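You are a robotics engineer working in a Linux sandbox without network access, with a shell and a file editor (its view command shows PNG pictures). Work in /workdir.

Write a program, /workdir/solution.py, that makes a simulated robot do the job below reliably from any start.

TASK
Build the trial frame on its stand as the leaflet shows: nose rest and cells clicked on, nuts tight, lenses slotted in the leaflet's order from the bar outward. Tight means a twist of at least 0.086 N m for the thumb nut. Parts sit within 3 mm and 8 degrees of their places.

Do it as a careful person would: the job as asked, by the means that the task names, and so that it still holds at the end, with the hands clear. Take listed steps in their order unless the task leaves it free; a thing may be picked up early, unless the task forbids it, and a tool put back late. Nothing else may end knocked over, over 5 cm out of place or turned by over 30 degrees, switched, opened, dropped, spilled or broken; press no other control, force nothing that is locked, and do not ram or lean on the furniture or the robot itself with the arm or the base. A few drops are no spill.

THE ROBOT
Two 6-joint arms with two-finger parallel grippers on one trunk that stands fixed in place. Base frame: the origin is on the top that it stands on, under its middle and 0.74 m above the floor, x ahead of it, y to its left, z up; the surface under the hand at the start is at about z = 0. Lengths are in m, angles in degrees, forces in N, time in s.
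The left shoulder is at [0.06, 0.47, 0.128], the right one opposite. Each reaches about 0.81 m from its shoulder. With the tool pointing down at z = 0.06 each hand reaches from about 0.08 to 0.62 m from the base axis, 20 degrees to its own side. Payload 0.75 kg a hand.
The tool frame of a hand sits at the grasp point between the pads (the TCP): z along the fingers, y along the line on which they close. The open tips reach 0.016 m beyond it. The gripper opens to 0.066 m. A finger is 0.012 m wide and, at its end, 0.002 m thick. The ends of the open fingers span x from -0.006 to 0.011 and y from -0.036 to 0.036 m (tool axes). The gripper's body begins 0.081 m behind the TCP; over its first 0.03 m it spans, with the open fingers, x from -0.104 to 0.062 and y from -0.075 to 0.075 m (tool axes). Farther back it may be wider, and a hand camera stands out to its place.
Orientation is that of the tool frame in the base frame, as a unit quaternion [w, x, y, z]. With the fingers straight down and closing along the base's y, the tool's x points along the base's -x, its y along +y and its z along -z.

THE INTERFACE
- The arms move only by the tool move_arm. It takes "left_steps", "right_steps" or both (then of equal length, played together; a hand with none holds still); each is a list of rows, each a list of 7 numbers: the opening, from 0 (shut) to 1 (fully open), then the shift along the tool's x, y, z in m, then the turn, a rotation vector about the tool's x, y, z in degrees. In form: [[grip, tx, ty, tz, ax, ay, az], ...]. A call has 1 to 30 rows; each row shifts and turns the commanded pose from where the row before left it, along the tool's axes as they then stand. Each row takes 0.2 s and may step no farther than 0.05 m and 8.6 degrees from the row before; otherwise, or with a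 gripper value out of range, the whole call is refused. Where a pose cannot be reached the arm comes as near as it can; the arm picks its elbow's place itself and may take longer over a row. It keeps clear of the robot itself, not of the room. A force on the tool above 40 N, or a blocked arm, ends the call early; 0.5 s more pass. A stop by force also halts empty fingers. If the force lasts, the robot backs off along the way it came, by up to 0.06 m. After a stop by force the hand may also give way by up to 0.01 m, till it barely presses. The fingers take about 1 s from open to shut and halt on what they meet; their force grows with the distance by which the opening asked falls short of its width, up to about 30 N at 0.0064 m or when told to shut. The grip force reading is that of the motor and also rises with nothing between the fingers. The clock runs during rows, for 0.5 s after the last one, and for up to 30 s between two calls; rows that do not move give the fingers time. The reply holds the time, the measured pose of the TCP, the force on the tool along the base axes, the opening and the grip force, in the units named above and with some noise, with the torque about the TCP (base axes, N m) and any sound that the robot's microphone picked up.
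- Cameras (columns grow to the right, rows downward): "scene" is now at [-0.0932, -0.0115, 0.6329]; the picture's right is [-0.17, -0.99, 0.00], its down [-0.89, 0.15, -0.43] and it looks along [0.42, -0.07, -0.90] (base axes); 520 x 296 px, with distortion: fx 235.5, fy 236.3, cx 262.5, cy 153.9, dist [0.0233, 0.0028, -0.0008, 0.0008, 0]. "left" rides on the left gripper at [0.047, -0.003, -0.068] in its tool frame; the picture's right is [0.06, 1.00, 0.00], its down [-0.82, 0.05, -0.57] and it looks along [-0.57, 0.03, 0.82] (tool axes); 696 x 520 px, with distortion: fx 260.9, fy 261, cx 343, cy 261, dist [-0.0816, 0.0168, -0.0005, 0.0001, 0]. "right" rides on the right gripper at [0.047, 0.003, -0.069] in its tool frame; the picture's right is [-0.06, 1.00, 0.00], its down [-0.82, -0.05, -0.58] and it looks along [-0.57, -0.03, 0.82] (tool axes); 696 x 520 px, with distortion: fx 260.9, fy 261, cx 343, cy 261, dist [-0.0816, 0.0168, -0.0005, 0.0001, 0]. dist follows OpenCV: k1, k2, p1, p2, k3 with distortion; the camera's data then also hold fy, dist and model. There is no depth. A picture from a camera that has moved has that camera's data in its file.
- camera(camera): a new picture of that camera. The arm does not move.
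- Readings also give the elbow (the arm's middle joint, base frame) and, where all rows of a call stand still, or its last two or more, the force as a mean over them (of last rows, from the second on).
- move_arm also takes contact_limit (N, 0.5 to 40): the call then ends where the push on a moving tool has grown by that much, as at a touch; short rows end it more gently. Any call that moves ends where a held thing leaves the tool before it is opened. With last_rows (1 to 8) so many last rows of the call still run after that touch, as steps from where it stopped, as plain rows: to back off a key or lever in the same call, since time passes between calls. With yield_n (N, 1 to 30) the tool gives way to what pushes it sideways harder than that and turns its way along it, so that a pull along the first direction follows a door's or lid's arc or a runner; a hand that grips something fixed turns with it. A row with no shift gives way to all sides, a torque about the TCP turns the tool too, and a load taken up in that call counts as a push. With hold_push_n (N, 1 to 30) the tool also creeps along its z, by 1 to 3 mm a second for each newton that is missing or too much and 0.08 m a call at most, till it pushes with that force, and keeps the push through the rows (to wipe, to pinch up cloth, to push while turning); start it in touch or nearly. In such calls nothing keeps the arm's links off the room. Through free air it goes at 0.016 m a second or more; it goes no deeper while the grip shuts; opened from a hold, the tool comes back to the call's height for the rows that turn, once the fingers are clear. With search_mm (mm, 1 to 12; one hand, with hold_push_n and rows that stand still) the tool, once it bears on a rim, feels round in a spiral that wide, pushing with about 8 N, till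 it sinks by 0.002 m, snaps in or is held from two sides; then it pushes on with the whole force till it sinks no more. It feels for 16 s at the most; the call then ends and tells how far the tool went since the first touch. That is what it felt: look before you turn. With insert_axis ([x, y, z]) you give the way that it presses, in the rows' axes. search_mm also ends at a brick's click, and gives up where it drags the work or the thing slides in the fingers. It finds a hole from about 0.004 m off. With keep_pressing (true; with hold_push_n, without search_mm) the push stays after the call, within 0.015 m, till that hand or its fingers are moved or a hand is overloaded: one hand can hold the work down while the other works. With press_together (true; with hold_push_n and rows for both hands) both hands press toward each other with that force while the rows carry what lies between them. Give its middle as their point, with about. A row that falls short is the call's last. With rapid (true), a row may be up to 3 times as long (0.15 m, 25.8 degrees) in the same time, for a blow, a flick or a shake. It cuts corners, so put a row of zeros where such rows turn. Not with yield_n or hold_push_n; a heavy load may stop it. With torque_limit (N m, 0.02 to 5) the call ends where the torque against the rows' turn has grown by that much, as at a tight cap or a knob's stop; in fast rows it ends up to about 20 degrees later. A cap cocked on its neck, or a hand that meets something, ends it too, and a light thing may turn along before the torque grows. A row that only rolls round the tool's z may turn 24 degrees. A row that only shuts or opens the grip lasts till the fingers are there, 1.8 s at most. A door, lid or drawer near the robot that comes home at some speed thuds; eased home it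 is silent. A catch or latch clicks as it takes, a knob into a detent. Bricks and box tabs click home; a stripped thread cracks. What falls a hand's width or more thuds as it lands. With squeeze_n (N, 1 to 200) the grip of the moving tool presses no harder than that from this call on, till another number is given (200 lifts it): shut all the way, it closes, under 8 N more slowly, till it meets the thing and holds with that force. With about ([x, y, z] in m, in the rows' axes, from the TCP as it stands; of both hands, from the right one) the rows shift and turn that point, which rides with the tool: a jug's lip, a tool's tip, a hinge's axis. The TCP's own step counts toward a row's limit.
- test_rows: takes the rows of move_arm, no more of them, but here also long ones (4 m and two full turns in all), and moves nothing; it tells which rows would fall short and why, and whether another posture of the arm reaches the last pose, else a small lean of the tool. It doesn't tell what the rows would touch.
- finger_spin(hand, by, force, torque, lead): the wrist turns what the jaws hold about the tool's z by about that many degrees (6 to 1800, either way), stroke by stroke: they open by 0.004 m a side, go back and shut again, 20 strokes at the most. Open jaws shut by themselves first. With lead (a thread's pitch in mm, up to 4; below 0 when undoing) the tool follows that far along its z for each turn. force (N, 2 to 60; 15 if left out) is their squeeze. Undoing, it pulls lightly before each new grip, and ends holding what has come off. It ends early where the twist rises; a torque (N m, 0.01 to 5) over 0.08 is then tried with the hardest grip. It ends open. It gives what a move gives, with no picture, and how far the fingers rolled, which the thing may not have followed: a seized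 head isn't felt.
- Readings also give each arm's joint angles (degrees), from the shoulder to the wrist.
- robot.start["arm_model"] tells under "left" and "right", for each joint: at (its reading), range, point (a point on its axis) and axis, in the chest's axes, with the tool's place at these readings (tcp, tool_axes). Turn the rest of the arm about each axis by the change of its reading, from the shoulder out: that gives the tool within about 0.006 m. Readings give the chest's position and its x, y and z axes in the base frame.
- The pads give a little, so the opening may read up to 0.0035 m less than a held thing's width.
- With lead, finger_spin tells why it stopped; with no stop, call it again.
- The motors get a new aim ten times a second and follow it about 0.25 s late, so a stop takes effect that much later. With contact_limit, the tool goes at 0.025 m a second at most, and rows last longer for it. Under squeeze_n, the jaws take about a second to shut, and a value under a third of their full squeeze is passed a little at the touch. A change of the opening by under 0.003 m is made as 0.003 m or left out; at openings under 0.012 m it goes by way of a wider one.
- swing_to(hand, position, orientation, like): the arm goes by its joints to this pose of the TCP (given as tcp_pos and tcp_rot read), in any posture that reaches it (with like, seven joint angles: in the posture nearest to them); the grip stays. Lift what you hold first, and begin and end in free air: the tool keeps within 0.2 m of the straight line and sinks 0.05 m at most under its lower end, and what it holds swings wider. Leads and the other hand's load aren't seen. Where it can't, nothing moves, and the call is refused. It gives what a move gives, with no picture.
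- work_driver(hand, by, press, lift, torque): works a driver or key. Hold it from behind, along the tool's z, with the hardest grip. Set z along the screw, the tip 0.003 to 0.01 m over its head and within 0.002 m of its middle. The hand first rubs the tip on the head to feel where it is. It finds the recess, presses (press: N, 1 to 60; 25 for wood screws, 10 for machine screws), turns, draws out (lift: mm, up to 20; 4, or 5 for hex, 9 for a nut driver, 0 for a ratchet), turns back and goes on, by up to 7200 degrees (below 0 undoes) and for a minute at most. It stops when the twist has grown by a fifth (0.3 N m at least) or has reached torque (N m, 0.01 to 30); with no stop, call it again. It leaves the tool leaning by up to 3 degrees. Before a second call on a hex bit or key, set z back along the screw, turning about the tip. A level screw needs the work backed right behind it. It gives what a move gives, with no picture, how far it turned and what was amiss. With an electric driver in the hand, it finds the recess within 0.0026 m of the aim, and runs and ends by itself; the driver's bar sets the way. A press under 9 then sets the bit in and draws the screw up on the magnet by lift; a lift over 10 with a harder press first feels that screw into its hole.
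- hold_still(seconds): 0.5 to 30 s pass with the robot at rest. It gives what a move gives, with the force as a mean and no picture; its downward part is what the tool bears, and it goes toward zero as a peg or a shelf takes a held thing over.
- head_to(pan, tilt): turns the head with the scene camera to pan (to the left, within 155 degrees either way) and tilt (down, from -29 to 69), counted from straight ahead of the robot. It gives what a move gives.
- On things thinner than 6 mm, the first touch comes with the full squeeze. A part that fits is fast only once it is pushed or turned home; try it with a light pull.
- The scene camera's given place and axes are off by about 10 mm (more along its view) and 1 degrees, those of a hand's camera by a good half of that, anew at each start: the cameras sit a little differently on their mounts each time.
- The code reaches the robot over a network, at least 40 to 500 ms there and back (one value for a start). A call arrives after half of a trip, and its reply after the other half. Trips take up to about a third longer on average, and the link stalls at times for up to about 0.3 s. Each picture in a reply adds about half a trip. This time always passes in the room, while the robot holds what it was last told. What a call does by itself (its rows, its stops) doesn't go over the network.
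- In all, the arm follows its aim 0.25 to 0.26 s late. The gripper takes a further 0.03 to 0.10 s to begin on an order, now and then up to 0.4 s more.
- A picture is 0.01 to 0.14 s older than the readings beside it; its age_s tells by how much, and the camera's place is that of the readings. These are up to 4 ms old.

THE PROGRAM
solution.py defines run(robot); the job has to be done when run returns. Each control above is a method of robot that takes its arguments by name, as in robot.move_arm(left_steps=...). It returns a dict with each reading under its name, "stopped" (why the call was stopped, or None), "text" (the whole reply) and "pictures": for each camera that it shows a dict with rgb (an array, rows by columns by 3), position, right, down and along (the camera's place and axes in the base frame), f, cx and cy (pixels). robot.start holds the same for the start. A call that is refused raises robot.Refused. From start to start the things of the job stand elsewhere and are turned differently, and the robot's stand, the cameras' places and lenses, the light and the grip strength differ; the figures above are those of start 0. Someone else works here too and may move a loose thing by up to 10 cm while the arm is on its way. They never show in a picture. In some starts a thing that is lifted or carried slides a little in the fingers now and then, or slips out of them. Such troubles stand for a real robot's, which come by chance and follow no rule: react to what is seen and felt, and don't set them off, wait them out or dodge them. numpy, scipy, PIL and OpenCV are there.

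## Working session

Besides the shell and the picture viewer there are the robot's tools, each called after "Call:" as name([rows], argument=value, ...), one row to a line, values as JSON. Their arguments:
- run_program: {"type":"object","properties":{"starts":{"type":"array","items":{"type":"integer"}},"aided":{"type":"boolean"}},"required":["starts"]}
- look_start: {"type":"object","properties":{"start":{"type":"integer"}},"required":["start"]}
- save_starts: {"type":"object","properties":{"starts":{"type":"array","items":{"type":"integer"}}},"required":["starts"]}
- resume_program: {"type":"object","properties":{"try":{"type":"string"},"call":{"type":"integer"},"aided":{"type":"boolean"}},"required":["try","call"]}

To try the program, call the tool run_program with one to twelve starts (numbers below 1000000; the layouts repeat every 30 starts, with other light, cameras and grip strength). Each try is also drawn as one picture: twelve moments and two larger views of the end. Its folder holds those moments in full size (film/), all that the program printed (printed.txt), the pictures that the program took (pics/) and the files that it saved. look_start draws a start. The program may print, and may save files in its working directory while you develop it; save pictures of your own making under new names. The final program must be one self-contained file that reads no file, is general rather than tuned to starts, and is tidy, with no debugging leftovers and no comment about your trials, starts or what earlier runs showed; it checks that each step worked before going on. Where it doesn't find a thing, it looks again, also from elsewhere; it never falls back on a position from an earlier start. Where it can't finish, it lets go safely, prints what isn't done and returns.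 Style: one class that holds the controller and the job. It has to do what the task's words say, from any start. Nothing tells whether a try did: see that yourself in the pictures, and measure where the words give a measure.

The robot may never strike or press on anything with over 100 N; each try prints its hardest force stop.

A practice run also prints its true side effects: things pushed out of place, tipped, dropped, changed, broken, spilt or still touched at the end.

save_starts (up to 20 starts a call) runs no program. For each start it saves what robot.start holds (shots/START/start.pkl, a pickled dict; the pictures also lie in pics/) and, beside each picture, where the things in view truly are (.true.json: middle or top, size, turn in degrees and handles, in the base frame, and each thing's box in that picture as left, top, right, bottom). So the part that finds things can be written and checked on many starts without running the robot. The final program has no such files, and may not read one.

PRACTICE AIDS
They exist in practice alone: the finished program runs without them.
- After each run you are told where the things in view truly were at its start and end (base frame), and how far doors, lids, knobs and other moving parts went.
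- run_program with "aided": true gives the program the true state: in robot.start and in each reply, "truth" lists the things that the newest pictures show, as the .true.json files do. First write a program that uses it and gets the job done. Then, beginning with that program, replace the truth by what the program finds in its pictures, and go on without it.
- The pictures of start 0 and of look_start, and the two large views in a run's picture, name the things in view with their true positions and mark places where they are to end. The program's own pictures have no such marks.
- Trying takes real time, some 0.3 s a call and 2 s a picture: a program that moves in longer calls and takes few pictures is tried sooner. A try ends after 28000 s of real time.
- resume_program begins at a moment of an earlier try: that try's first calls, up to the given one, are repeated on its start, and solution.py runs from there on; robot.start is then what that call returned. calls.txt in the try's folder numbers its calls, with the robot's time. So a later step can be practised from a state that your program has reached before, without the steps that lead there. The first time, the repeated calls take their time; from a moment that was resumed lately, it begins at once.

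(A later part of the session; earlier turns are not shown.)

```bash
cd /workdir && cat src/e_things.py src/f_control.py
```

```text
# ---------------------------------------------------------------------------
# The job, as the leaflet shows it.
# ---------------------------------------------------------------------------

SHAPES = {'stand': make_shape(stand_solids()), 'parts board': make_shape(parts_board_solids()),
          'lens board': make_shape(lens_board_solids()), 'bar': make_shape(bar_solids()),
          'nose rest': make_shape(nose_rest_solids()), 'cell': make_shape(cell_solids()),
          'side arm': make_shape(side_arm_solids()), 'nut': make_shape(nut_solids())}
# Material and half size of the three flat things that the parts stand on.
PLATES = {'stand': ('teal', (91.7, 79.7)), 'parts board': ('wood', (99.8, 99.8)),
          'lens board': ('wood', (99.8, 99.8))}
# Lenses from the bar outward, for the cells on the left and on the right as seen from the front.
LENS_ORDER = {-1: ('red', 'yellow', 'green'), 1: ('black', 'blue', 'white')}
SHAPES.update({colour + ' lens': make_shape(lens_solids(colour)) for side in LENS_ORDER.values() for colour in side})
# Where the parts are kept: the board and the poses on it.
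HOMES = {'bar': ('lens board', [pose((0, 62, 32))]), 'nose rest': ('parts board', [pose((66, -72, 54.3))]),
         'cell': ('parts board', [pose((55, 12, 70)), pose((55, 78, 70))]),
         'side arm': ('parts board', [pose((-42, -65, 43)), pose((-80, -65, 43))]),
         'nut': ('parts board', [pose((2, -75, PLATE_TOP)), pose((2, -35, PLATE_TOP))])}
HOMES['lens'] = 'lens board', [pose((x, y, 27.3)) for x in (-62, 0, 62) for y in (-8, -68)]
# The directions of each kind of part that can point up when it lies loose.
RESTS = {'bar': [EZ, EY], 'nut': [EZ, -EZ, EY], 'lens': [EY],
         'nose rest': [(0, -0.94, -0.35), (0, 0.9, 0.44), (-0.99, 0, -0.11), (0.99, 0, -0.11)],
         'cell': [EY, (0, 0.85, -0.53), (0, -0.96, 0.28), EZ, (0.91, 0.05, -0.4), (-0.91, 0.05, -0.4)],
         'side arm': [(0, 0.21, 0.98), EX, -EX, -EZ]}
# Those of them in which it is safe to lay the part down for a new grip.
STEADY = {'bar': RESTS['bar'], 'nut': RESTS['nut'], 'lens': [], 'nose rest': RESTS['nose rest'],
          'cell': RESTS['cell'][:3], 'side arm': RESTS['side arm'][:3]}
# Where each kind of part may be pinched: the middle between the fingers, the closing axis, the width and a cost.
PINCHES = {
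    'bar': [((x, 0, -4), EY, 9.8, abs(x) / 2) for x in (0, -30, 30)]
           + [((x, 0, -5.9), EZ, 11.8, 15) for x in (-32, 32)],
    'nose rest': [((x, 0, -1.5), EY, 16.7, abs(x)) for x in (0, -2.5, 2.5)]
                 + [((0, y, 1), EX, 11.8, 5 + abs(y)) for y in (0, -3, 3)] + [((0, 0, 9.5), EX, 10.3, 15)]
                 + [((x, 13, -34), EY, 13.3, 8) for x in (-6, 6)]
                 + [((0, 7.65, -19), EY, 3.3, 12), ((0, 7.65, -19), EX, 5.8, 12), ((0, 13, -38.5), EX, 21.5, 20)],
    'cell': [((0, 0, -1.5), EY, 16.7, 0), ((0, 0, -1), EX, 15.6, 10), ((0, -20, -56), EX, 16.4, 25)]
            + [((0, y, -37), EX, 46.4, 0) for y in (-9, -22)]
            + [((x, -18.5, -39), EY, 25.6, 10) for x in (-20, 20)]
            + [(rot((0, a, 0)) @ (0, -5.5, -20.1) - 35.7 * EZ, rot((0, a, 0)) @ EZ, 6.3, 25) for a in (-42, 42)],
    'side arm': [((0, y, 5.5), EX, 8.8, abs(y - 55) / 3) for y in (35, 55, 90)]
                + [((0, y, 4.9), EZ, 9.4, abs(y - 60) / 3) for y in (35, 60, 88)],
    'nut': [((0, 0, 8.5), EX, 15.6, 0), ((0, 0, 5), EX, 15.6, 5), ((0, 0, 6), EZ, 12, 20)],
    'lens': [((0, 0, 38), EY, 2.7, 0), ((0, 0, 26), EY, 2.7, 10), ((0, 0, -13), EY, 2.7, 20)]
            + [((0, y, 0), EX, 37.7, 10) for y in (-3, 3)]}
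# The point of the tool that goes to a pinch's middle, and the middle of the shut fingers' end.
BITE, TIP = np.array([3.2, 0, 12]), np.array([3.4, 0, 16])


def seat_of(entry, keys, tops, play, behind=0, drop=0, catch=3.0, left=0, heed=(1, 1, 1)):
    """How a kind of part goes in.

    entry: the height at which it meets its seat; keys: its points that have to be in line by then;
    tops: where it can be pressed; play: how it may lie once it is in; behind: how far behind the seat
    it comes down at first; drop: the most that it may be dropped; catch: how high it may stay when
    lowered; left: how high it stays till it is fastened; heed: how much its turn about each axis counts.
    """
    return SimpleNamespace(entry=entry, keys=np.array(keys, float), tops=np.array(tops, float), play=play,
                           behind=behind, drop=drop, catch=catch, left=left, heed=heed)


SEATS = {
    'bar': seat_of(8, [(-70, 0, -12), (70, 0, -12)], [(-55, 0, 0), (55, 0, 0)], (0.6, 0.4, 0.3, 1, 0.2, 0.3),
                   heed=(0.4, 1, 1)),
    'nose rest': seat_of(11, [(-6, 0, -11), (6, 0, -11)], [(0, 0, 11.8)], (1, 0.4, 0.4, 1, 1, 1), 6, catch=4, left=1),
    'cell': seat_of(11, [(-8, 0, -11), (8, 0, -11)], [(0, 0, 4)], (1, 0.4, 0.4, 1, 1, 1), -7, catch=4, left=1),
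    'side arm': seat_of(11, [(0, 0, 0), (0, 80, 0)], [(0, 28, 9.6)], (0.6, 0.6, 0.3, 0.4, 1, 0.6)),
    'nut': seat_of(8, [(0, 0, 0)], [(0, 0, 12)], (0.4, 0.4, 1.5, 2, 2, 0.1), catch=6, left=4.2, heed=(1, 1, 0)),
    'lens': seat_of(15.5, [(-17, 0, -8), (17, 0, -8)], [(0, 0, 40.6)], (0.8, 0.6, 0.4, 1.5, 3, 1.5), -3, drop=10)}
CLIPS = 'nose rest', 'cell'
FASTENED = *CLIPS, 'nut'
MOST_STEPS = 30
# Where a part is aimed beside its seat, after it has not gone in so many times.
DITHER = [(0, 0), (0, 0), (0, 0.9), (0, -0.9), (1.3, 0), (-1.3, 0)]
# The width of a nut, and the twist that the wrist has to read on it: what makes it tight, with a margin, and friction.
NUT_WIDTH, TIGHT = 15.6, 0.2
# The leaflet is a card that leans back from its lower edge; all else on the bench is lower than the ceiling.
LEAFLET_LEAN, LEAFLET_HALF, LEAFLET_HEIGHT = 27, 214, 300
LEAFLET_DRAWINGS = [(153, 38), (25, 42), (-128, 42)] + [(y, z) for y in (153, 52, -50, -151) for z in (124, 212)]
CEILING = 118
# Where the hands pass a part, how far from it the taking hand starts, and the least cost of changing the hold.
MEETING, STAND_OFF, PASSING = (230, 0, 180), 90, 70
# The merit from which a part counts as seen; how far one is looked for around its pose; how it may shift on the way.
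PLAIN = 0.3
LEEWAY = {'loose': (6, 6, 1.5, 4, 4, 10), 'held': (4, 1, 4, 3, 15, 3), 'placed': (2, 2, 3, 3, 3, 3)}
CARRIED = (0.4, 0.1, 0.8, 0.3, 1.5, 0.3)


def leaflet_pose(view):
    """The pose of the leaflet's lower edge, found by its dark drawings on light paper; None if not in view."""
    around = [(-15, 0), (15, 0), (0, -6), (-45, 6), (45, 6), (0, -28)]
    spots = carry(turn_y(LEAFLET_LEAN), [(0, y + dy, z + dz) for y, z in LEAFLET_DRAWINGS for dy, dz in around])
    feet = level_grid(np.arange(340, 640, 5.0), np.arange(-220, 320, 5.0), 0).reshape(-1, 1, 3)
    light, found = np.log(cv2.GaussianBlur(view.grey, (0, 0), 1.5) + 10), []
    for yaw in range(-30, 31, 2):
        pixels = pixels_of(view, feet + spots @ rot((0, 0, yaw)).T)
        level, clear = (sample(image, pixels).reshape(len(feet), -1, 6) for image in (light, view.clear))
        contrast = np.minimum(level[..., 3:].min(2) - level[..., :3].max(2), level[..., 3:].min(2) - level.max(2) + 0.4)
        score = np.mean(ramp(contrast, 0, 0.35) * clear.min(2), 1)
        found.append((score.max(), yaw, score.argmax()))
    score, yaw, k = max(found)
    return turn_z(yaw, feet[k, 0]) if score > 0.35 else None


@functools.cache
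def grasps_of(model, kind):
    """The ways to hold a kind of part: poses of the tool in its frame, at every slant about each closing axis."""
    grasps = []
    for (middle, axis, width, cost), slant, flip in itertools.product(PINCHES[kind], range(0, 360, 15), (1, -1)):
        y, z = flip * axis, rot(slant * axis) @ (EX if axis[1] else EY)
        tool = pose(middle, np.c_[np.cross(y, z), y, z]) @ pose(-BITE)
        if hand_clearance(carry(inv(tool), SHAPES[model].cloud), width + 1.4, width + 8) > 0.2:
            grasps.append(Node(tool=tool, width=width, cost=cost))
    return grasps


def turns_of(kind):
    """The turns that leave a kind of part as it was."""
    return [turn_z(angle) for angle in range(0, 180 if kind == 'nut' else 1, 30)]


@functools.cache
def hands_apart(giver, taker):
    """The least room between a hand that holds a part and one that comes along its own axis to take it."""
    if giver.tool[:3, 2] @ taker.tool[:3, 2] > 0.55:
        return 0.0
    least = 8.0
    for back in (0, 10, 25, 50):
        relative = inv(giver.tool) @ taker.tool @ pose((0, 0, -back))
        least = min(least, hand_clearance(carry(relative, hand_cloud(taker.width + 12)), giver.width, giver.width + 8, 8))
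        if least > 0:
            least = min(least, hand_clearance(carry(inv(relative), hand_cloud(giver.width)), taker.width, taker.width + 12, 8))
        if least <= 0:
            break
    return least


@functools.cache
def rests_for(model, kind, grasp):
    """The resting poses in which a part can be laid on the bench, or taken from it, with a grasp."""
    rests = [resting_pose(SHAPES[model], unit(up)) for up in STEADY[kind]]
    return {k: rest for k, rest in enumerate(rests) if (rest @ grasp.tool)[2, 2] < -0.6
            and abs((rest @ grasp.tool)[2, 1]) < 0.2 and carry(rest @ grasp.tool, hand_hull(grasp.width + 12))[:, 2].min() > 0.6}


class Setback(Exception):
    """A step did not go as planned."""


class FrameBuilder:
    """Builds the trial frame with two arms and their hand cameras."""

    def __init__(self, robot):
        self.robot = robot
        self.cov = np.zeros((0, 0))
        self.things, self.leaflet, self.heard, self.touched = [], pose((455, 0, 0)), '', False
        self.arms = [self.add_arm(hand) for hand in SIDE]
        self.take_readings(robot.start)
        self.stand, self.parts_board, self.lens_board = self.plates = [self.add_thing(name, name) for name in PLATES]
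        self.parts = self.add_parts()

    # -- What is known: one filter over the arms' errors and the poses of all things -------------

    def add_unknowns(self, spread):
        count = len(self.cov)
        self.cov = np.pad(self.cov, (0, len(spread)))
        self.cov[count:, count:] = np.diag(np.square(spread))
        return slice(count, count + len(spread))

    def add_arm(self, hand):
        picture = self.robot.start['pictures'][hand]
        tool = tool_reading(self.robot.start, hand)
        mount = inv(tool) @ camera_reading(picture)
        arm = Node(name=hand, kind='arm', state='free', parent=None, errors=EXACT.copy(), load=None, grip=1.0,
                   at=self.add_unknowns(ERROR_SPREAD), q=joints_for(hand, tool), aim=None, sure=False,
                   way=np.zeros(6), bias=np.zeros((2, 6)), mount=mount, white=grey_level(picture['rgb']),
                   examined=False)
        arm.camera = Node(name=hand + ' camera', kind='camera', parent=arm, local=mount,
                          at=self.add_unknowns((5, 4, 7, 0.4, 0.4, 0.4)))
        return arm

    def add_thing(self, name, model, base=None, goal=None):
        thing = Node(name=name, model=model, kind='lens' if model.endswith(' lens') else model, base=base, goal=goal,
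                     shape=SHAPES[model], parent=None, local=None, at=self.add_unknowns(np.zeros(6)), state='unseen',
                     examined=False, done=False, steps=0, misses=0, last_seen=None, blanks=[], failed=[])
        self.things.append(thing)
        return thing

    def other(self, arm):
        return self.arms[arm is self.arms[0]]

    def place_of(self, node):
        """The pose in the room of an arm's tool, a camera or a thing."""
        if node is None:
            return np.eye(4)
        if node.kind == 'arm':
            return links(node.name, node.q, node.errors)[-1]
        return self.place_of(node.parent) @ node.local

    def motion_of(self, node):
        """How a node moves in the room with each of the filter's unknowns."""
        out = np.zeros((6, len(self.cov)))
        while node is not None:
            out[:, node.at] = (error_jacobian(node.name, node.q, node.errors) if node.kind == 'arm'
                               else adjoint(self.place_of(node)))
            node = node.parent
        return out

    def relative_motion(self, thing, node):
        """The same for a thing as seen from a node, along the thing's own axes."""
        return adjoint(inv(self.place_of(thing))) @ (self.motion_of(thing) - self.motion_of(node))

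    def put(self, thing, parent, place, state):
        """Forget where a thing was and take it to be about there."""
        thing.parent, thing.local, thing.state = parent, inv(self.place_of(parent)) @ place, state
        self.cov[thing.at] = self.cov[:, thing.at] = 0

    def attach(self, thing, parent, state):
        """From now on the thing moves with another parent."""
        change = np.eye(len(self.cov))
        change[thing.at] = self.relative_motion(thing, parent)
        thing.local = inv(self.place_of(parent)) @ self.place_of(thing)
        thing.parent, thing.state, self.cov = parent, state, change @ self.cov @ change.T

    def doubt(self, thing, spread, place):
        """Covariance for spreads about a thing's middle, along the tool's axes, its seat's or the room's."""
        axes = thing.local if thing.state == 'held' else np.eye(4) if thing.state == 'placed' else place
        return scatter(pose(thing.shape.middle, axes[:3, :3].T), spread)

    def loosen(self, thing, spread):
        self.cov[thing.at, thing.at] += self.doubt(thing, spread, self.place_of(thing))

    def fuse(self, thing, camera, fit, floor, gate):
        """Update the filter with a fitted pose, unless that is too far from what the filter expects."""
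        wanted = inv(self.place_of(camera)) @ fit.place

        def miss():
            return twist(inv(self.place_of(thing)) @ self.place_of(camera) @ wanted)

        jacobian = self.relative_motion(thing, camera)
        spread = self.cov @ jacobian.T
        prior = jacobian @ spread + 1e-6 * np.eye(6)
        blunt = np.linalg.inv(np.eye(6) + fit.information @ floor)
        information = blunt @ fit.information
        gain = np.linalg.inv(np.eye(6) + information @ prior)
        shift = prior @ gain @ (information @ miss() + blunt @ fit.pull)
        left_over = miss() - shift
        fit.surprise = shift @ np.linalg.solve(prior, shift) + left_over @ information @ left_over
        if fit.surprise > gate:
            return False
        for _ in range(2):
            step = spread @ np.linalg.solve(prior, miss() - left_over)
            for arm in self.arms:
                arm.errors = arm.errors + step[arm.at]
            for node in [arm.camera for arm in self.arms] + self.things:
                if node.local is not None:
                    node.local = stepped(node.local, step[node.at])
        self.cov = self.cov - spread @ gain @ information @ spread.T
        self.cov = (self.cov + self.cov.T) / 2
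        return True

    def set_joints(self, arm, q):
        """Take new joint readings; the tool's own small error fades as the posture changes."""
        kept = math.exp(-np.linalg.norm(q - arm.q) / 60)
        tool = np.arange(arm.at.stop - 6, arm.at.stop)
        arm.q, arm.errors = q, np.r_[arm.errors[:-6], arm.errors[-6:] * kept]
        self.cov[tool] *= kept
        self.cov[:, tool] *= kept
        self.cov[tool, tool] += (1 - kept ** 2 + 0.002) * ERROR_SPREAD[-6:] ** 2

    def take_readings(self, reply):
        for arm in self.arms:
            self.set_joints(arm, joint_reading(reply, arm.name))
            arm.opening = reply[arm.name + '_opening'] * 1000
            arm.force, arm.torque = (np.array(reply[arm.name + key]) for key in ('_ft_force', '_torque'))
        self.heard += reply.get('text', '')
        return reply

    # -- Moving ----------------------------------------------------------------------------------

    def call(self, control, **arguments):
        try:
            return self.take_readings(getattr(self.robot, control)(**arguments))
        except self.robot.Refused as refusal:
            raise Setback(f'{control} was refused: {refusal}') from refusal

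    def lead(self, arm, q):
        """The aim that brings the joints to q."""
        return q + drag(q, arm.way) + arm.bias[(arm.way > 0) * 1, range(6)]

    def posture(self, arm, tool):
        """The joints for a pose of the tool. To reach farther, the hand leans about its fingertips or its load."""
        pivot = carry(tool @ arm.load.local, arm.load.shape.middle) if arm.load else carry(tool, BITE)
        for lean in np.arange(0, 30, 0.5):
            q = joints_for(arm.name, leaning(arm.name, tool, pivot, lean), arm.errors)
            if q[2] >= LOWEST[2] and q[4] <= HIGHEST[4]:
                break
        return np.clip(q, LOWEST, HIGHEST)

    def anchor(self, arm):
        """Set the commanded pose anew, which rows can only change but not tell."""
        aim = self.lead(arm, self.posture(arm, self.place_of(arm)))
        tool = links(arm.name, aim)[-1]
        x, y, z, w = Rotation.from_matrix(tool[:3, :3]).as_quat()
        self.call('swing_to', hand=arm.name, position=(tool[:3, 3] / 1000).tolist(), orientation=[w, x, y, z],
                  like=np.insert(aim, 2, 0).tolist())
        arm.aim, arm.sure = aim, True

    def send(self, arm, aims, **options):
        """Play joint aims as rows; gives the reason if the arm was stopped."""
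        frames = [links(arm.name, arm.aim)[-1]]
        for aim in aims:
            start, end = frames[-1], links(arm.name, aim)[-1]
            step = gap(end, start)
            count = 1 + int(max(np.linalg.norm(step[:3]) / 49, np.linalg.norm(step[3:]) / 8.5))
            frames += [between(start, end, (k + 1) / count) for k in range(count)]
        for first in range(0, len(frames) - 1, 30):
            part = frames[first:first + 31]
            rows = [[arm.grip, *(twist(inv(a) @ b) / (1000, 1000, 1000, 1, 1, 1)).tolist()]
                    for a, b in zip(part, part[1:])]
            reply = self.call('move_arm', **{arm.name + '_steps': rows}, **options)
            if reply['stopped']:
                arm.aim, arm.sure = arm.q, False
                return reply['stopped']
        arm.aim = aims[-1]
        return None

    def move(self, arm, path, pace=32.0, learn=True, **options):
        """Take the joints along a path, at most pace millimetres a row, easing in and out."""
        path = np.array([arm.q, *path])
        tools = [links(arm.name, q)[-1] for q in path]
        steps = np.array([gap(b, a) for a, b in zip(tools, tools[1:])])
        cost = np.max([np.linalg.norm(steps[:, :3], axis=1), np.linalg.norm(steps[:, 3:], axis=1) * 4.2,
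                       np.abs(np.diff(path, axis=0)).max(1) * 3], 0)
        done = np.r_[0, np.cumsum(cost + 1e-6)]
        count = int(done[-1] / pace + min(2.9, 1 + done[-1] / 8))
        speed = np.minimum(1, np.minimum(np.arange(1, count + 1) / 2, np.arange(count, 0, -1) / 4))
        marks = np.cumsum(speed) / speed.sum() * done[-1]
        aims, last, stride = [], arm.q, np.zeros(6)
        for q in np.array([np.interp(marks, done, joint) for joint in path.T]).T:
            way = np.where(np.abs(q - last) > 0.02, np.sign(q - last), arm.way)
            stride = np.where(way == arm.way, stride, 0) + np.abs(q - last)
            arm.way, last = way, q
            aims.append(self.lead(arm, q))
        stopped = self.send(arm, aims, **options)
        arm.wanted, arm.trim = path[-1], np.zeros(6)
        if learn and not stopped:
            miss = (arm.aim - self.lead(arm, arm.q)) * (stride > 0.6)
            if np.abs(miss).max() > 1.2:
                arm.sure = False
            else:
                forward = (arm.way > 0) * 1
                arm.bias[forward, range(6)] += 0.3 * miss
                arm.bias[1 - forward, range(6)] += 0.15 * miss
        arm.offset = arm.bias[(arm.way > 0) * 1, range(6)]
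        return stopped

    def inch(self, arm, tool, key, along):
        """One short stage of an approach along a direction; gives the reason if the arm was stopped.

        It makes up for what the last stage missed at a key point of the tool.
        """
        def joints(place):
            return self.posture(arm, place @ pose(-key))

        here, last, goal = (place @ pose(key) for place in (
            self.place_of(arm), links(arm.name, arm.wanted, arm.errors)[-1], tool))
        shift, turn = np.split(gap(last, here), 2)
        miss = np.r_[shift - 0.7 * along * (shift @ along), along * (turn @ along)]
        arm.trim = arm.trim + 0.5 * miss
        arm.way = np.clip((joints(nudge(here, miss + gap(goal, last))) - arm.q) / 0.08, -1, 1)
        start, end = joints(nudge(last, arm.trim)), joints(nudge(goal, arm.trim))
        arm.wanted = joints(goal)
        return self.send(arm, [q + drag(q, arm.way) + arm.offset for q in ((start + 2 * end) / 3, end)])

    def roll(self, arm, opening, angle):
        """Set the grip and then turn the hand about its own axis."""
        arm.grip, count = opening / 66, 1 + int(abs(angle) / 23.9)
        rows = [[arm.grip, 0, 0, 0, 0, 0, turn] for turn in [0] + [angle / count] * count]
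        stopped = self.call('move_arm', **{arm.name + '_steps': rows})['stopped']
        arm.aim = arm.aim - SIDE[arm.name] * angle * np.eye(6)[5]
        if stopped:
            arm.aim, arm.sure = arm.q, False
        self.check(arm, stopped)

    def relax(self, arm):
        """Take the push off a hand, so that it stays where it is when it lets go."""
        arm.way, arm.wanted, arm.trim = arm.way / 2, arm.q, np.zeros(6)
        self.send(arm, [arm.q + drag(arm.q, arm.way) + arm.offset])

    def set_grip(self, arm, opening):
        arm.grip = min(1.0, opening / 66)
        self.send(arm, [arm.aim])

    def line_to(self, arm, tool):
        """The joint path that takes the tool straight to a pose."""
        start = self.place_of(arm)
        count = 1 + int(np.linalg.norm(gap(tool, start) * (1, 1, 1, 2, 2, 2)) / 8)
        return [self.posture(arm, between(start, tool, (k + 1) / count)) for k in range(count)]

    def aside(self, arm, tool, points, along):
        """How far points that ride with the tool are beside their places, across a direction."""
        miss = carry(tool, points) - carry(self.place_of(arm), points)
        return miss - np.outer(miss @ along, along)
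```

```bash
cd /workdir && cat src/g_look.py src/h_travel.py
```

```text
    # -- Looking ---------------------------------------------------------------------------------

    def snap(self, arm, picture=None):
        """A new view through a hand's camera."""
        if picture is None:
            picture = self.robot.camera(camera=arm.name)['pictures'][arm.name]
        self.set_joints(arm, joints_for(arm.name, camera_reading(picture) @ inv(arm.mount)))
        view = make_view(picture, arm.white)
        view.arm, view.pose = arm, self.place_of(arm.camera)
        own = [PALM.solids[0]] + [s for piece in FINGERS + [FINGER_ROOT] for s in both_fingers(piece, arm.opening)]
        mask_out(view, [carry(inv(arm.camera.local), solid) for solid in own])
        other = self.other(arm)
        frames = links(other.name, other.q, other.errors)
        view.hand = [(PALM, frames[6]), (FOREARM, frames[3])] + [
            (FINGER, frames[6] @ np.diag((1, side, 1, 1)) @ pose((0, other.opening / 2, 0))) for side in (1, -1)]
        return view

    def sight(self, view, thing, place):
        """A view with all that may hide a thing in it, if the thing is at that place."""
        back = inv(view.pose)
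        middle = carry(back @ place, thing.shape.middle)
        others = []
        for shape, where in view.hand + [(t.shape, self.place_of(t)) for t in self.things
                                         if t is not thing and t.state != 'unseen']:
            centre = carry(back @ where, shape.middle)
            along = np.clip(centre @ middle / (middle @ middle), 0, 1)
            if np.linalg.norm(centre - along * middle) < shape.radius + thing.shape.radius:
                others.append((shape, back @ where))
        return view, others

    def fit(self, view, thing, leeway=12, place=None, spread=np.zeros(6)):
        """Fit a thing in the newest view of a camera, near where the filter has it or near a place."""
        view.pose = self.place_of(view.arm.camera)
        place = self.place_of(thing) if place is None else place
        moves = adjoint(inv(place)) @ (self.motion_of(thing if thing.state != 'unseen' else None)
                                       - self.motion_of(view.arm.camera))
        cov = moves @ self.cov @ moves.T + self.doubt(thing, spread, place) + 1e-6 * np.eye(6)
        return align([self.sight(view, thing, place)], thing.shape, place, cov, leeway)

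    def accept(self, view, thing, fit, gate=math.inf):
        """Take a fit into the filter, allowing for what is not exact in the shapes and the lens."""
        ray = thing.shape.middle - (inv(fit.place) @ view.pose)[:3, 3]
        far, size = np.linalg.norm(ray), thing.shape.radius
        side = 0.1 + far / 1200
        turn = side / size / RAD
        floor = scatter(pose(thing.shape.middle, pointing(ray, (0.6, 0.7, 0.4))),
                        (side, side, side * max(1.5, far / size), 2 * turn, 2 * turn, turn))
        taken = self.fuse(thing, view.arm.camera, fit, floor, gate)
        view.pose = self.place_of(view.arm.camera)
        return taken

    def shift_to(self, view, thing, fit, spread):
        """A thing is found somewhere else than where it was."""
        self.put(thing, thing.parent, fit.prior, 'loose' if thing.state == 'unseen' else thing.state)
        self.loosen(thing, spread)
        self.accept(view, thing, fit)

    def calibrate(self, arm, picture=None):
        """Find how a camera sits on its hand from the look of the fingers."""
        view = self.snap(arm, picture)
        mask_out(view, [])
        arm.shape = make_shape({'dark': [s for piece in FINGERS for s in both_fingers(piece, arm.opening)]})
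        if self.cov[arm.camera.at, arm.camera.at].trace() > 10:
            given, trials = arm.camera.local, []
            for shift in itertools.product((0, -7, 7), (0,), (0, -9, 9), (0,), (0,), (0,)):
                arm.camera.local = nudge(given, np.array(shift))
                fit = self.fit(view, arm, 60)
                trials.append((fit.support, (inv(fit.place) @ view.pose)[:3, 3].tolist()))
            arm.camera.local = pose(max(trials)[1], given[:3, :3])
        fit = self.fit(view, arm, 6)
        if fit.support > 0.35:
            self.accept(view, arm, fit)
        return fit

    def in_view(self, view, thing):
        """The share of a thing that lies in the clear part of a view."""
        cloud = thing.shape.cloud[::1 + len(thing.shape.cloud) // 200]
        points = carry(inv(view.pose) @ self.place_of(thing), cloud)
        return np.mean(sample(view.clear, project(view, points)) * (points[:, 2] > 15))

    def plate_fit(self, view, plate):
        """The best fit of the stand or a board anywhere in a view, or None."""
        material, half = PLATES[plate.model]
        fits = [self.fit(view, plate, 12, spot @ turn_z(quarter), (15, 15, 0, 0, 0, 6))
                for spot in plate_spots(view, material, half, 2)
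                for quarter in range(0, 360, 90 if half[0] == half[1] else 180)]
        best = max((f for f in fits if f.count > 300 and f.support > 0.5), key=upright_support, default=None)
        return best if best and upright_support(best) > 0.35 else None

    def find_plates(self, view, wanted):
        """Search a view for plates, the plainest first; what stands on one is taken to have moved with it."""
        seen = []
        while True:
            fits = [(plate, self.plate_fit(view, plate)) for plate in wanted if plate not in seen]
            fits = [(plate, fit) for plate, fit in fits if fit]
            if not fits:
                return seen
            plate, fit = max(fits, key=lambda f: f[1].support * min(f[1].count, 450))
            if plate.state == 'unseen' or not self.accept(view, plate, fit, 30):
                self.shift_to(view, plate, fit, (60, 60, 0, 0, 0, 20))
            seen.append(plate)

    def track_plate(self, view, plate):
        """Follow a plate that may have been nudged, from a hand that may be a little off; tells whether it shows."""
        self.loosen(plate, (0.15, 0.15, 0, 0, 0, 0.05))
        near = self.fit(view, plate)
        far = self.fit(view, plate, spread=(3, 3, 2, 0.7, 0.7, 1)) if near.count > 200 else near
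        plain = near.support > 0.45 + 15 / (near.count + 1) and near.count > 70 + near.reach ** 2
        if plain and near.support > far.support - 0.04 and self.accept(view, plate, near, 30):
            return True
        if far is near or far.support < 0.45 + 30 / (far.count + 1):
            return False
        tool = np.arange(view.arm.at.stop - 6, view.arm.at.stop)
        self.cov[tool, tool] += 4 * ERROR_SPREAD[-6:] ** 2
        self.loosen(plate, (3, 3, 0, 0, 0, 1))
        return self.accept(view, plate, far, 40)

    def track_plates(self, view):
        """Follow the stand and the boards in a new view; gives those that it shows."""
        seen, missing = [], [plate for plate in self.plates if plate.state == 'unseen']
        for plate in sorted((p for p in self.plates if p not in missing), key=lambda p: -self.in_view(view, p)):
            share = self.in_view(view, plate)
            if share > 0.08 and self.track_plate(view, plate):
                seen.append(plate)
            elif share > 0.3:
                missing.append(plate)
        return seen + self.find_plates(view, missing)

    def fit_in(self, views, thing, place, spread):
        """Fit a thing in several views, whose poses are taken as they are."""
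        return align([self.sight(view, thing, place) for view in views], thing.shape, place,
                     self.doubt(thing, spread, place))

    def vacant(self, thing, place, leeway):
        """Whether a thing could be at a place without being inside another."""
        points, middle = carry(place, thing.shape.cloud[::3]), carry(place, thing.shape.middle)
        if any(np.linalg.norm(blank - middle[:2]) < 10 for blank in thing.blanks):
            return False
        for other in self.things:
            if other is not thing and other.state != 'unseen':
                back = inv(self.place_of(other))
                apart = np.linalg.norm(carry(back, middle) - other.shape.middle)
                twin = other.kind == thing.kind and apart < (6 if other.state == 'placed' else 13)
                if twin or depth_in(other.shape, carry(back, points)).max() > leeway:
                    return False
        return True

    def homes_of(self, thing):
        board, places = HOMES[thing.kind]
        board = next(plate for plate in self.plates if plate.name == board)
        return [self.place_of(board) @ place for place in places]

    def rests_of(self, thing):
        """The ways in which a thing may lie: on a level top, or astray on its holder."""
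        astray = [pose(home[:3, 3] * EZ - thing.shape.middle * (1, 1, 0)) for home in HOMES[thing.kind][1][:1]]
        return [resting_pose(thing.shape, unit(up)) for up in RESTS[thing.kind]] + astray

    def best_fit(self, views, thing, places, spread):
        fits = [self.fit_in(views, thing, place, spread) for place in places if self.vacant(thing, place, 4.5)]
        return max((fit for fit in fits if fit.count > 30 and self.vacant(thing, fit.place, 3)), key=merit, default=None)

    def sweep_for(self, views, thing, low, high):
        """The best fit of a thing that lies loose between two corners."""
        edges = [edge_maps(view, [outline(view, t.shape, inv(view.pose) @ self.place_of(t), step=1.5)
                                  for t in self.things if t is not thing and t.state != 'unseen']) for view in views]
        return self.best_fit(views, thing, sweep(views, edges, thing.shape, self.rests_of(thing), low, high, 24),
                             (3, 3, 2, 7, 7, 8))

    # -- Getting about ---------------------------------------------------------------------------

    def extent(self, arm):
        """Points that span a hand and its load, in the tool's frame."""
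        points = hand_hull(max(arm.opening, 66 * arm.grip))
        return np.vstack([points, carry(arm.load.local, arm.load.shape.hull)]) if arm.load else points

    def balls(self, arm, q):
        balls = arm_balls(arm.name, q, arm.errors)
        if arm.load:
            hull = arm.load.shape.hull
            points = carry(links(arm.name, q, arm.errors)[-1] @ arm.load.local, hull[::1 + len(hull) // 12])
            balls = np.vstack([balls, np.c_[points, np.full(len(points), 10)]])
        return balls

    def room_gap(self, balls):
        """How far balls are from the leaflet and the head's mast."""
        local = carry(inv(self.leaflet @ turn_y(LEAFLET_LEAN)), balls[:, :3])
        nearest = np.clip(local, (0, -LEAFLET_HALF, 0), (150, LEAFLET_HALF, LEAFLET_HEIGHT))
        return min((np.linalg.norm(local - nearest, axis=1) - balls[:, 3]).min(), ball_gap(balls, MAST_BALLS))

    def rise(self, arm, q):
        """The joint path on which a hand goes straight up from q till it is above all that is on the bench."""
        tool = links(arm.name, q, arm.errors)[-1]
        need = CEILING - carry(tool, self.extent(arm))[:, 2].min()
        heights = np.linspace(0, need, 2 + int(need / 10))[1:] if need > 0 else []
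        return [q] + [self.posture(arm, lifted(tool, z)) for z in heights]

    def crossing(self, arm, start, end, tuck, swing):
        """A joint path that stays above the bench; on the way the arm is tucked in and swung out by some degrees."""
        path, extent = [], self.extent(arm)
        for share in np.linspace(0, 1, 2 + int((np.abs(end - start).max() + 2 * max(tuck, swing)) / 3)):
            along = ramp(share, 0.2, 0.8) if swing else share
            away = ramp(min(share, 1 - share), 0, 0.2) if swing else math.sin(math.pi * share)
            q = np.clip(start + along * (end - start) + away * np.array([-swing, -tuck, 0.7 * tuck, 0, 0, 0]), LOWEST, HIGHEST)
            while carry(links(arm.name, q, arm.errors)[-1], extent)[:, 2].min() < CEILING - 5 and q[1] > LOWEST[1]:
                q[1] -= 0.5
            path.append(q)
        return path

    def route(self, arm, q):
        """A path to q that is clear of the room and the other arm, or None."""
        up, down = self.rise(arm, arm.q), self.rise(arm, q)[::-1]
        other = self.balls(self.other(arm), self.other(arm).q)

        def gaps(path):
            return np.array([(self.room_gap(b), ball_gap(b, other)) for b in (self.balls(arm, p) for p in path)])

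        least = np.minimum((20, 25), gaps([up[-1], down[0]]).min(0) - 3)
        if gaps(down)[:, 1].min() < 15:
            return None
        for tuck, swing in (0, 0), (12, 0), (25, 0), (45, 0), (0, 15), (15, 15), (30, 30), (30, 60):
            across = self.crossing(arm, up[-1], down[0], tuck, swing)
            if np.all(gaps(across) > least):
                return up + across + down
        return None

    def check(self, arm, stopped):
        if stopped:
            raise Setback(f'the {arm.name} arm was stopped: {stopped}')

    def follow(self, arm, path, pace=32.0):
        self.check(arm, self.move(arm, path, pace))

    def get_free(self, arm):
        """If an arm's commanded pose is in doubt, take it up into free air and set that anew."""
        if not arm.sure:
            arm.aim = arm.q if arm.aim is None else arm.aim
            path = self.rise(arm, arm.q)
            if len(path) > 1:
                self.move(arm, path, 20, learn=False)
            self.anchor(arm)

    def travel(self, arm, q, beside=False):
        """Take an arm to a posture over the top of things; the other arm makes way if it has to."""
        self.get_free(arm)
        other, path = self.other(arm), self.route(arm, q)
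        crowded = path is None or ball_gap(self.balls(arm, q), self.balls(other, other.q)) < 90
        if crowded and not beside and np.abs(other.q - PARKED)[:5].max() > 5:
            self.park(other)
            path = self.route(arm, q)
        if path is None:
            raise Setback(f'the {arm.name} arm has no clear way')
        self.follow(arm, path)

    def park(self, arm):
        parked = np.r_[PARKED[:5], np.clip(arm.q[5], -90, 90)]
        self.get_free(arm)
        self.follow(arm, self.route(arm, parked) or self.rise(arm, arm.q) + [parked])

    def viewpoint(self, arm, target, distance, tilts=(0, 12, 24, 36), headings=range(-180, 180, 30), near=None):
        """The handiest posture from which an arm's camera sees a point, with a cost; None if there is none."""
        found, near = [], arm.q if near is None else near
        for tilt, heading in itertools.product(tilts, headings):
            axes = rot((0, 0, heading)) @ rot((0, 9 - tilt, 0)) @ DOWN
            tool, sight = pose(target - axes @ (distance * SIGHT + arm.mount[:3, 3]), axes), axes @ SIGHT
            too_low = max(0, CEILING - 15 - carry(tool, self.extent(arm))[:, 2].min())
            q = joints_for(arm.name, pose(too_low * sight / sight[2]) @ tool, arm.errors)
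            if slack(q) > 3:
                found.append((3 * abs(tilt - tilts[0]) + 0.3 * np.abs(q - near).sum(), tilt, heading, q))
        for cost, _, _, q in sorted(found):
            if self.room_gap(self.balls(arm, q)) > 20:
                return cost, q
        return None
```

```bash
cd /workdir && cat src/i_find.py src/j_plan.py
```

```text
    # -- Finding the parts -----------------------------------------------------------------------

    def track(self, view, thing, spread):
        """Follow a part in a new view, where it was or within a spread of that; tells whether it shows."""
        near = self.fit(view, thing)
        far = self.fit(view, thing, 20, spread=spread) if merit(near) < 0.7 else near
        if merit(near) > max(PLAIN, merit(far) - 0.08) and self.accept(view, thing, near, 25):
            return True
        if merit(far) < PLAIN + 0.05 or far.count < 1.5 * thing.shape.radius:
            return False
        self.loosen(thing, spread)
        return self.accept(view, thing, far)

    def look(self, arm, *things):
        """Take a picture and follow in it the plates, the hand's load and some parts; view.seen tells which show."""
        view = self.snap(arm)
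        view.seen = self.track_plates(view)
        for thing in dict.fromkeys((arm.load, *things)):
            if thing in self.parts and thing.state != 'unseen' and self.track(view, thing, LEEWAY[thing.state]):
                view.seen.append(thing)
        return view

    def look_at(self, target, distance, things=(), arms=None, **angles):
        """Look at a point with the handiest empty hand; gives None where none can."""
        target, options = np.array(target, float), []
        for arm in arms or [arm for arm in self.arms if arm.load is None]:
            found = self.viewpoint(arm, target, distance, **angles)
            if found:
                options.append((found[0] - 0.3 * SIDE[arm.name] * target[1], arm.name, arm, found[1]))
        if not options:
            return None
        arm, q = min(options)[2:]
        if arm.load is None:
            arm.grip = 1.0
        self.travel(arm, q)
        return self.look(arm, *things)

    def look_around(self, target, distance, count):
        """Views of a point from several sides."""
        views, anchors, headings = [], [], list(range(-180, 180, 30))
        while len(views) < count:
            view = self.look_at(target, distance, tilts=(24, 12, 36, 0), headings=headings)
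            if view is None:
                break
            views.append(view)
            plate = next((thing for thing in view.seen if thing in self.plates), None)
            anchors.append((plate, inv(self.place_of(plate)) @ view.pose))
            tool = self.place_of(view.arm)
            headings = [h for h in headings if abs(wrap(h + 90 - yaw_of(tool[:, 1:]))) > 70]
        for view, (plate, local) in zip(views, anchors):
            view.pose = self.place_of(plate) @ local
        return views

    def lay(self, thing, place):
        """Take a part to lie loose at about a place, and to go along with the plate that it is on."""
        middle = carry(place, thing.shape.middle)
        under = [plate for plate in self.plates if plate.state != 'unseen'
                 and np.all(np.abs(carry(inv(self.place_of(plate)), middle)[:2]) < PLATES[plate.name][1])]
        self.put(thing, under[0] if under else None, place, 'loose')
        self.loosen(thing, (1.5, 1.5, 0.7, 2, 2, 3))

    def lose(self, thing):
        """Note that a part is not where it was."""
        if thing.state != 'unseen':
            thing.last_seen = carry(self.place_of(thing), thing.shape.middle)
            self.put(thing, None, self.place_of(thing), 'unseen')
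        thing.examined = thing.done = False
        for arm in self.arms:
            if arm.load is thing:
                arm.load = None

    def search(self, things, middle, half):
        """Look over a square of the bench for parts: first on their holders, then lying loose."""
        views = self.look_around((*middle, 15), 1.6 * half, 3)
        if not views:
            return
        fits = [(thing, self.best_fit(views, thing, [home], (1.5, 1.5, 0.5, 2, 3, 2)))
                for thing in things for home in self.homes_of(thing)]
        for thing, fit in sorted((f for f in fits if f[1]), key=lambda f: -merit(f[1])):
            if thing.state == 'unseen' and merit(fit) > PLAIN + 0.05 and self.vacant(thing, fit.place, 3):
                self.lay(thing, fit.place)
                thing.examined = True
        for thing in things:
            if thing.state == 'unseen':
                fit = self.sweep_for(views, thing, middle - half, middle + half)
                if fit and merit(fit) > PLAIN:
                    self.lay(thing, fit.place)

    def goal_of(self, thing):
        """The pose in the room at which a part belongs. A side arm lies level, however the bar rolls in its pockets."""
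        goal = self.place_of(thing.base) @ thing.goal
        if thing.kind == 'side arm':
            return pose(carry(goal, 8 * EZ) - 8 * EZ, self.place_of(self.stand)[:3, :3])
        return goal

    def misfit(self, thing, place):
        """By how much a part at a place is off its seat: the shift of its middle, and its turn."""
        off = inv(self.goal_of(thing) @ pose(thing.shape.middle)) @ place @ pose(thing.shape.middle)
        return off[:3, 3], np.linalg.norm(rotvec(off) * SEATS[thing.kind].heed)

    def in_seat(self, thing, place):
        """Whether a part at a place is on its seat, if not yet quite down."""
        if thing.base.state == 'unseen':
            return False
        shift, turn = self.misfit(thing, place)
        return turn < 10 and np.linalg.norm(shift[:2]) < 3.3 and -4 < shift[2] < SEATS[thing.kind].entry - 2

    def take_place(self, thing, place):
        """Take a part to be where it has been seen."""
        if self.in_seat(thing, place):
            self.put(thing, thing.base, place, 'placed')
            self.loosen(thing, SEATS[thing.kind].play)
        else:
            self.lay(thing, place)
        thing.examined = True
        thing.done = thing.state == 'placed' and thing.kind not in FASTENED and self.seated(thing)

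    def examine(self, thing):
        """Look closely at a part from several sides and settle how it lies."""
        views = self.look_around(carry(self.place_of(thing), thing.shape.middle), 110 + 1.3 * thing.shape.radius, 3)
        place = self.place_of(thing)
        middle = carry(place, thing.shape.middle)[:2]
        if not views:
            fits = []
        elif thing.state == 'placed':
            shifts = itertools.product((0,), (0, -7, 7), (0, 7))
            fits = [self.fit_in(views, thing, place @ pose(shift), LEEWAY['placed']) for shift in shifts]
        else:
            fits = [self.best_fit(views, thing, [place], (3, 3, 2, 7, 7, 8)),
                    self.sweep_for(views, thing, middle - 30, middle + 30)]
        fit = max((fit for fit in fits if fit), key=merit, default=None)
        if fit is None or merit(fit) < PLAIN:
            self.lose(thing)
            thing.blanks.append(middle)
        else:
            self.take_place(thing, fit.place)

    def find(self, thing):
        """Search for a part where it was last seen and then all over the bench."""
        spots = [(self.place_of(plate)[:2, 3], 170) for plate in self.plates]
        spots += [(np.array((x, y)), 150) for x in (150, 380) for y in (0, 240, -240)]
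        near = self.homes_of(thing)[0][:2, 3] if thing.last_seen is None else thing.last_seen[:2]
        thing.blanks = []
        for middle, half in [(near, 130)] + sorted(spots, key=lambda spot: np.linalg.norm(spot[0] - near)):
            self.search([thing], middle, half)
            if thing.state != 'unseen' and not thing.examined:
                self.examine(thing)
            if thing.state != 'unseen':
                return
        raise Setback(f'the {thing.name} is nowhere to be seen')

    def survey(self):
        """Look over the bench from high up till the stand and both boards have shown."""
        for x, y in (310, -200), (310, 200), (310, 0), (220, -260), (220, 260), (400, -100), (400, 100), (180, 0):
            if all(plate.examined for plate in self.plates) and all(arm.examined for arm in self.arms):
                return
            view = self.look_at((x, y, 0), 400, arms=[arm for arm in self.arms if not arm.examined], headings=(0,))
            if view:
                view.seen += self.find_plates(view, [p for p in self.plates if not p.examined and p not in view.seen])
                for node in view.seen + [view.arm] * bool(view.seen):
                    node.examined = True
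        for plate in self.plates:
            if not plate.examined:
                raise Setback(f'the {plate.name} is nowhere to be seen')

    def get_bearings(self):
        """Calibrate the cameras, then find the stand, the boards, the leaflet and the parts."""
        for arm in self.arms:
            for attempt in range(3):
                if self.calibrate(arm, None if attempt else self.robot.start['pictures'][arm.name]).support > 0.4:
                    break
                self.anchor(arm)
                self.set_grip(arm, 40 - 20 * attempt)
        self.survey()
        for arm in self.arms:
            side = SIDE[arm.name]
            view = self.look_at((540, 60 * side, 100), 400, arms=[arm], tilts=(50,), headings=(-20 * side,))
            leaflet = view and leaflet_pose(view)
            if leaflet is not None:
                self.leaflet = leaflet
                break
        for board, half in (self.parts_board, 180), (self.lens_board, 150):
            kept = [part for part in self.parts if HOMES[part.kind][0] == board.name]
            self.search(kept, self.place_of(board)[:2, 3], half)

    # -- Planning how to hold a part -------------------------------------------------------------

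    def obstacles(self, thing, middle):
        """Points on the other things near a spot."""
        points = np.vstack([carry(self.place_of(other), other.shape.cloud) for other in self.things
                            if other is not thing and other.state not in ('unseen', 'held')])
        return points[np.linalg.norm(points - middle, axis=1) < 260]

    def headroom(self, tool, opening):
        """How far a hand stays above the bench and the plates; the palm is given 6 mm more room."""
        hull = carry(tool, hand_hull(opening))
        floor = np.zeros(len(hull))
        for plate in self.plates:
            over = np.abs(carry(inv(self.place_of(plate)), hull)[:, :2]) < PLATES[plate.name][1]
            floor[over.all(1)] = PLATE_TOP
        return (hull[:, 2] - floor - 6 * (np.arange(len(hull)) < len(PALM.hull))).min()

    def clearance(self, points, tool, narrow, wide):
        """How far a hand stays from some points and from what is under it while it opens from narrow to wide."""
        return min(self.headroom(tool, wide) + 1.2, hand_clearance(carry(inv(tool), points), narrow, wide))

    def posture_cost(self, arm, tools, opening):
        """What it costs to have the tool at some poses, nearness to the joints' limits and to the room counted."""
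        postures = [joints_for(arm.name, tool, arm.errors) for tool in tools]
        leeway = min(map(slack, postures))
        if leeway < 0 or np.abs(postures[-1] - postures[0]).max() > 70:
            return math.inf
        balls = arm_balls(arm.name, postures[0], arm.errors)
        free = self.room_gap(balls)
        if -25 < free < 15:
            cloud = np.pad(carry(tools[0], hand_cloud(opening)), ((0, 0), (0, 1)), constant_values=8)
            free = max(free, min(15, self.room_gap(np.vstack([balls[:-len(HAND_BALLS)], cloud]))))
        return math.inf if free < 0 else max(0, 12 - leeway) ** 2 / 5 + max(0, 25 - free) ** 2 / 12

    def way_down(self, arm, tool, width, points, rooms, height):
        """The cost of bringing a hand straight down to a pose and how wide to open it there; None if it cannot."""
        lean = angle_between(tool[:3, 2], -EZ)
        cost = math.inf if lean > 66 else self.posture_cost(arm, [tool, lifted(tool, height)], width + rooms[-1])
        ways = []
        for room in rooms if cost < math.inf else ():
            wide, clear = min(66, width + room), math.inf
            for z in (0, 7, 16, 30, 50):
                clear = min(clear, self.clearance(points, lifted(tool, z), width, wide))
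                if clear < 0.2:
                    break
            else:
                tight = 5 * max(0, 4 - clear) + 50 * max(0, 1.4 - clear) + (rooms[0] - room) / 2
                ways.append((cost + lean ** 2 / 100 + tight, wide))
            if clear > 2.5:
                break
        return min(ways, default=None)

    def ways_to_pick(self, thing):
        """For each hold (arm, grasp) with which a part can be picked up: its cost and that step."""
        place, ways = self.place_of(thing), {}
        points, own = self.obstacles(thing, place[:3, 3]), carry(place, thing.shape.cloud)
        for arm, grasp, turn in itertools.product(self.arms, grasps_of(thing.model, thing.kind), turns_of(thing.kind)):
            tool = place @ turn @ grasp.tool
            way = abs(tool[2, 1]) < 0.5 and self.way_down(arm, tool, grasp.width, points, (24, 14, 8), 12)
            if way and all(hand_clearance(carry(inv(lifted(tool, z)), own), way[1], way[1]) > 1 for z in (5, 12, 22)):
                cost = way[0] + grasp.cost + 40 * abs(tool[2, 1]) + 40 * thing.failed.count((arm, grasp))
                if cost < ways.get((arm, grasp), (math.inf,))[0]:
                    ways[arm, grasp] = cost, functools.partial(self.pick, arm, thing, grasp, turn, way[1])
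        return ways

    def way_to_fit(self, thing, points, hold):
        """The cost of fitting a part with a hold, and that step; None if it cannot be."""
        (arm, grasp), seat, ways = hold, SEATS[thing.kind], []
        for turn, drop in itertools.product(turns_of(thing.kind), range(seat.drop + 1)):
            tool = self.goal_of(thing) @ lifted(turn, drop) @ grasp.tool
            way = self.way_down(arm, tool, grasp.width, points, (14, 6), seat.entry - drop + 12)
            if way:
                ways.append((way[0] + 8 * drop, functools.partial(self.insert, arm, thing, lifted(turn, drop), way[1])))
        return min(ways, key=lambda way: way[0], default=None)

    def stance(self, thing, spot, key, width, upright):
        """The best arm and pose, in the frame of a part's seat, to put a point of an empty hand on a spot."""
        seat = self.goal_of(thing) @ pose(self.rises(thing).max() * EZ)
        at = carry(seat, spot)
        points, ways = self.obstacles(thing, at), []
        for arm, lean, heading in itertools.product(self.arms, (0, 2, 4, 7, 10, 15, 22), range(0, 360, 20)):
            tool = leaning(arm.name, pose(at, rot((0, 0, heading)) @ DOWN) @ pose(-key), at, lean)
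            way = self.way_down(arm, tool, width, points, (10 * bool(width),), 8)
            if way:
                cost = way[0] + upright * lean + np.abs(joints_for(arm.name, tool, arm.errors) - arm.q).sum() / 30
                ways.append((cost, len(ways), arm, inv(seat) @ tool))
        if not ways:
            raise Setback(f'no hand gets at the {thing.name}')
        return min(ways)[2:]

    def meeting(self, thing, giver, taker):
        """A pose of a part in free air at which two holds can have it at once, with its cost; None if there is none."""
        left, right = (dict((giver, taker))[arm].tool[:3, 2] for arm in self.arms)
        across = unit(right - left)
        ahead = unit(np.cross(across, 0.01 * giver[1].tool[:3, 0] - left - right))
        axes = np.c_[ahead, across, np.cross(ahead, across)]
        found = []
        for roll, pitch, yaw in itertools.product((0, -20, 20, -40, 40), (0, -30, 30, -60, 60), (0, -30, 30)):
            place = pose(MEETING, rot((0, 0, yaw)) @ rot((roll, 0, 0)) @ rot((0, pitch, 0)) @ axes.T) @ pose(-thing.shape.middle)
            cost = (abs(roll) + abs(pitch) + abs(yaw)) / 10
            for arm, grasp in giver, taker:
                tools = [place @ grasp.tool @ pose((0, 0, -back)) for back in (0, STAND_OFF)]
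                low = carry(tools[0], hand_hull(66))[:, 2].min() < CEILING
                cost += math.inf if low or cost == math.inf else self.posture_cost(arm, tools, 66)
            found.append((cost, len(found), place))
            if cost < 5:
                break
        cost, _, place = min(found)
        return None if cost == math.inf else (cost, place)

    def bare_spots(self, thing):
        """Spots of the bench with nothing near, the roomiest first."""
        points = self.obstacles(thing, np.array([230, 0, 0]))[::9, :2]
        spots = level_grid(np.arange(150, 420, 15.0), np.arange(-150, 151, 15.0), 0).reshape(-1, 3)
        room = np.linalg.norm(spots[:, None, :2] - points, axis=2).min(1)
        for plate in self.plates:
            room[np.all(np.abs(carry(inv(self.place_of(plate)), spots)[:, :2]) < PLATES[plate.name][1], 1)] = 0
        room[np.hypot(spots[:, 0] - 230, spots[:, 1]) > 200] = 0
        best = np.argsort(np.abs(spots[:, 1]) / 8 + np.abs(spots[:, 0] - 220) / 8 - np.minimum(room, thing.shape.radius + 60))
        return [spots[k] for k in best if room[k] > thing.shape.radius + 15][:40:8]

    def ways_to_pass(self, thing):
        """A function that gives the cost of going from one hold of a part to another, and that step."""
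        spots = [(spot, self.obstacles(thing, spot)) for spot in self.bare_spots(thing)]

        @functools.cache
        def on_bench(arm, grasp, rest, spot, yaw):
            place = turn_z(yaw, spots[spot][0]) @ rests_for(thing.model, thing.kind, grasp)[rest]
            way = self.way_down(arm, place @ grasp.tool, grasp.width, spots[spot][1], (14,), 12)
            return way[0] if way else math.inf, place

        def way_to_pass(giver, taker):
            apart = 0 if giver[0] is taker[0] else hands_apart(giver[1], taker[1])
            found = apart > 1.5 and self.meeting(thing, giver, taker)
            ways = []
            if found:
                cost = PASSING + found[0] + 1.5 * (8 - apart) ** 2 + 40 * thing.failed.count(taker)
                ways.append((cost, functools.partial(self.hand_over, thing, taker[1], found[1])))
            rests = set.intersection(*(set(rests_for(thing.model, thing.kind, grasp)) for _, grasp in (giver, taker)))
            for where in itertools.product(rests, range(len(spots)), range(0, 360, 30)):
                cost, place = on_bench(*giver, *where)
                if cost < math.inf and (cost := cost + on_bench(*taker, *where)[0]) < math.inf:
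                    ways.append((PASSING + 15 + cost, functools.partial(self.lay_down, giver[0], thing, place)))
                    if cost < 60:
                        break
            return min(ways, key=lambda way: way[0], default=None)

        return way_to_pass

    def plan(self, thing):
        """The first step of the cheapest way to get a part to its place, from hold to hold; None if there is none."""
        points = self.obstacles(thing, self.goal_of(thing)[:3, 3])
        if thing.state == 'held':
            hold = thing.parent, Node(tool=inv(thing.local), width=thing.width, cost=0)
            way = self.way_to_fit(thing, points, hold)
            if way:
                return way[1]
            starts = {hold: (0, None)}
        else:
            starts = self.ways_to_pick(thing)
        holds = list(itertools.product(self.arms, grasps_of(thing.model, thing.kind)))
        ends = {hold: way[0] for hold in holds if (way := self.way_to_fit(thing, points, hold))}
        way_to_pass, queue, reached, order = self.ways_to_pass(thing), [], set(), itertools.count()
        detour = 1.5 * PASSING + min(ends.values(), default=math.inf)

        def enqueue(cost, hold, step, giver=None):
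            """With a giver, the cost of passing from that hold is still to be added."""
            guess = cost + PASSING * bool(giver) + min(ends.get(hold, math.inf), detour)
            heapq.heappush(queue, (guess, next(order), cost, hold, step, giver))

        for hold, (cost, step) in starts.items():
            enqueue(cost, hold, step)
        while queue and ends:
            _, _, cost, hold, step, giver = heapq.heappop(queue)
            if hold in reached:
                continue
            if giver:
                if way := way_to_pass(giver, hold):
                    enqueue(cost + way[0], hold, step or way[1])
            elif ends.get(hold, math.inf) <= detour:
                return step
            else:
                reached.add(hold)
                for taker in holds:
                    enqueue(cost + taker[1].cost, taker, step, hold)
        return None
```

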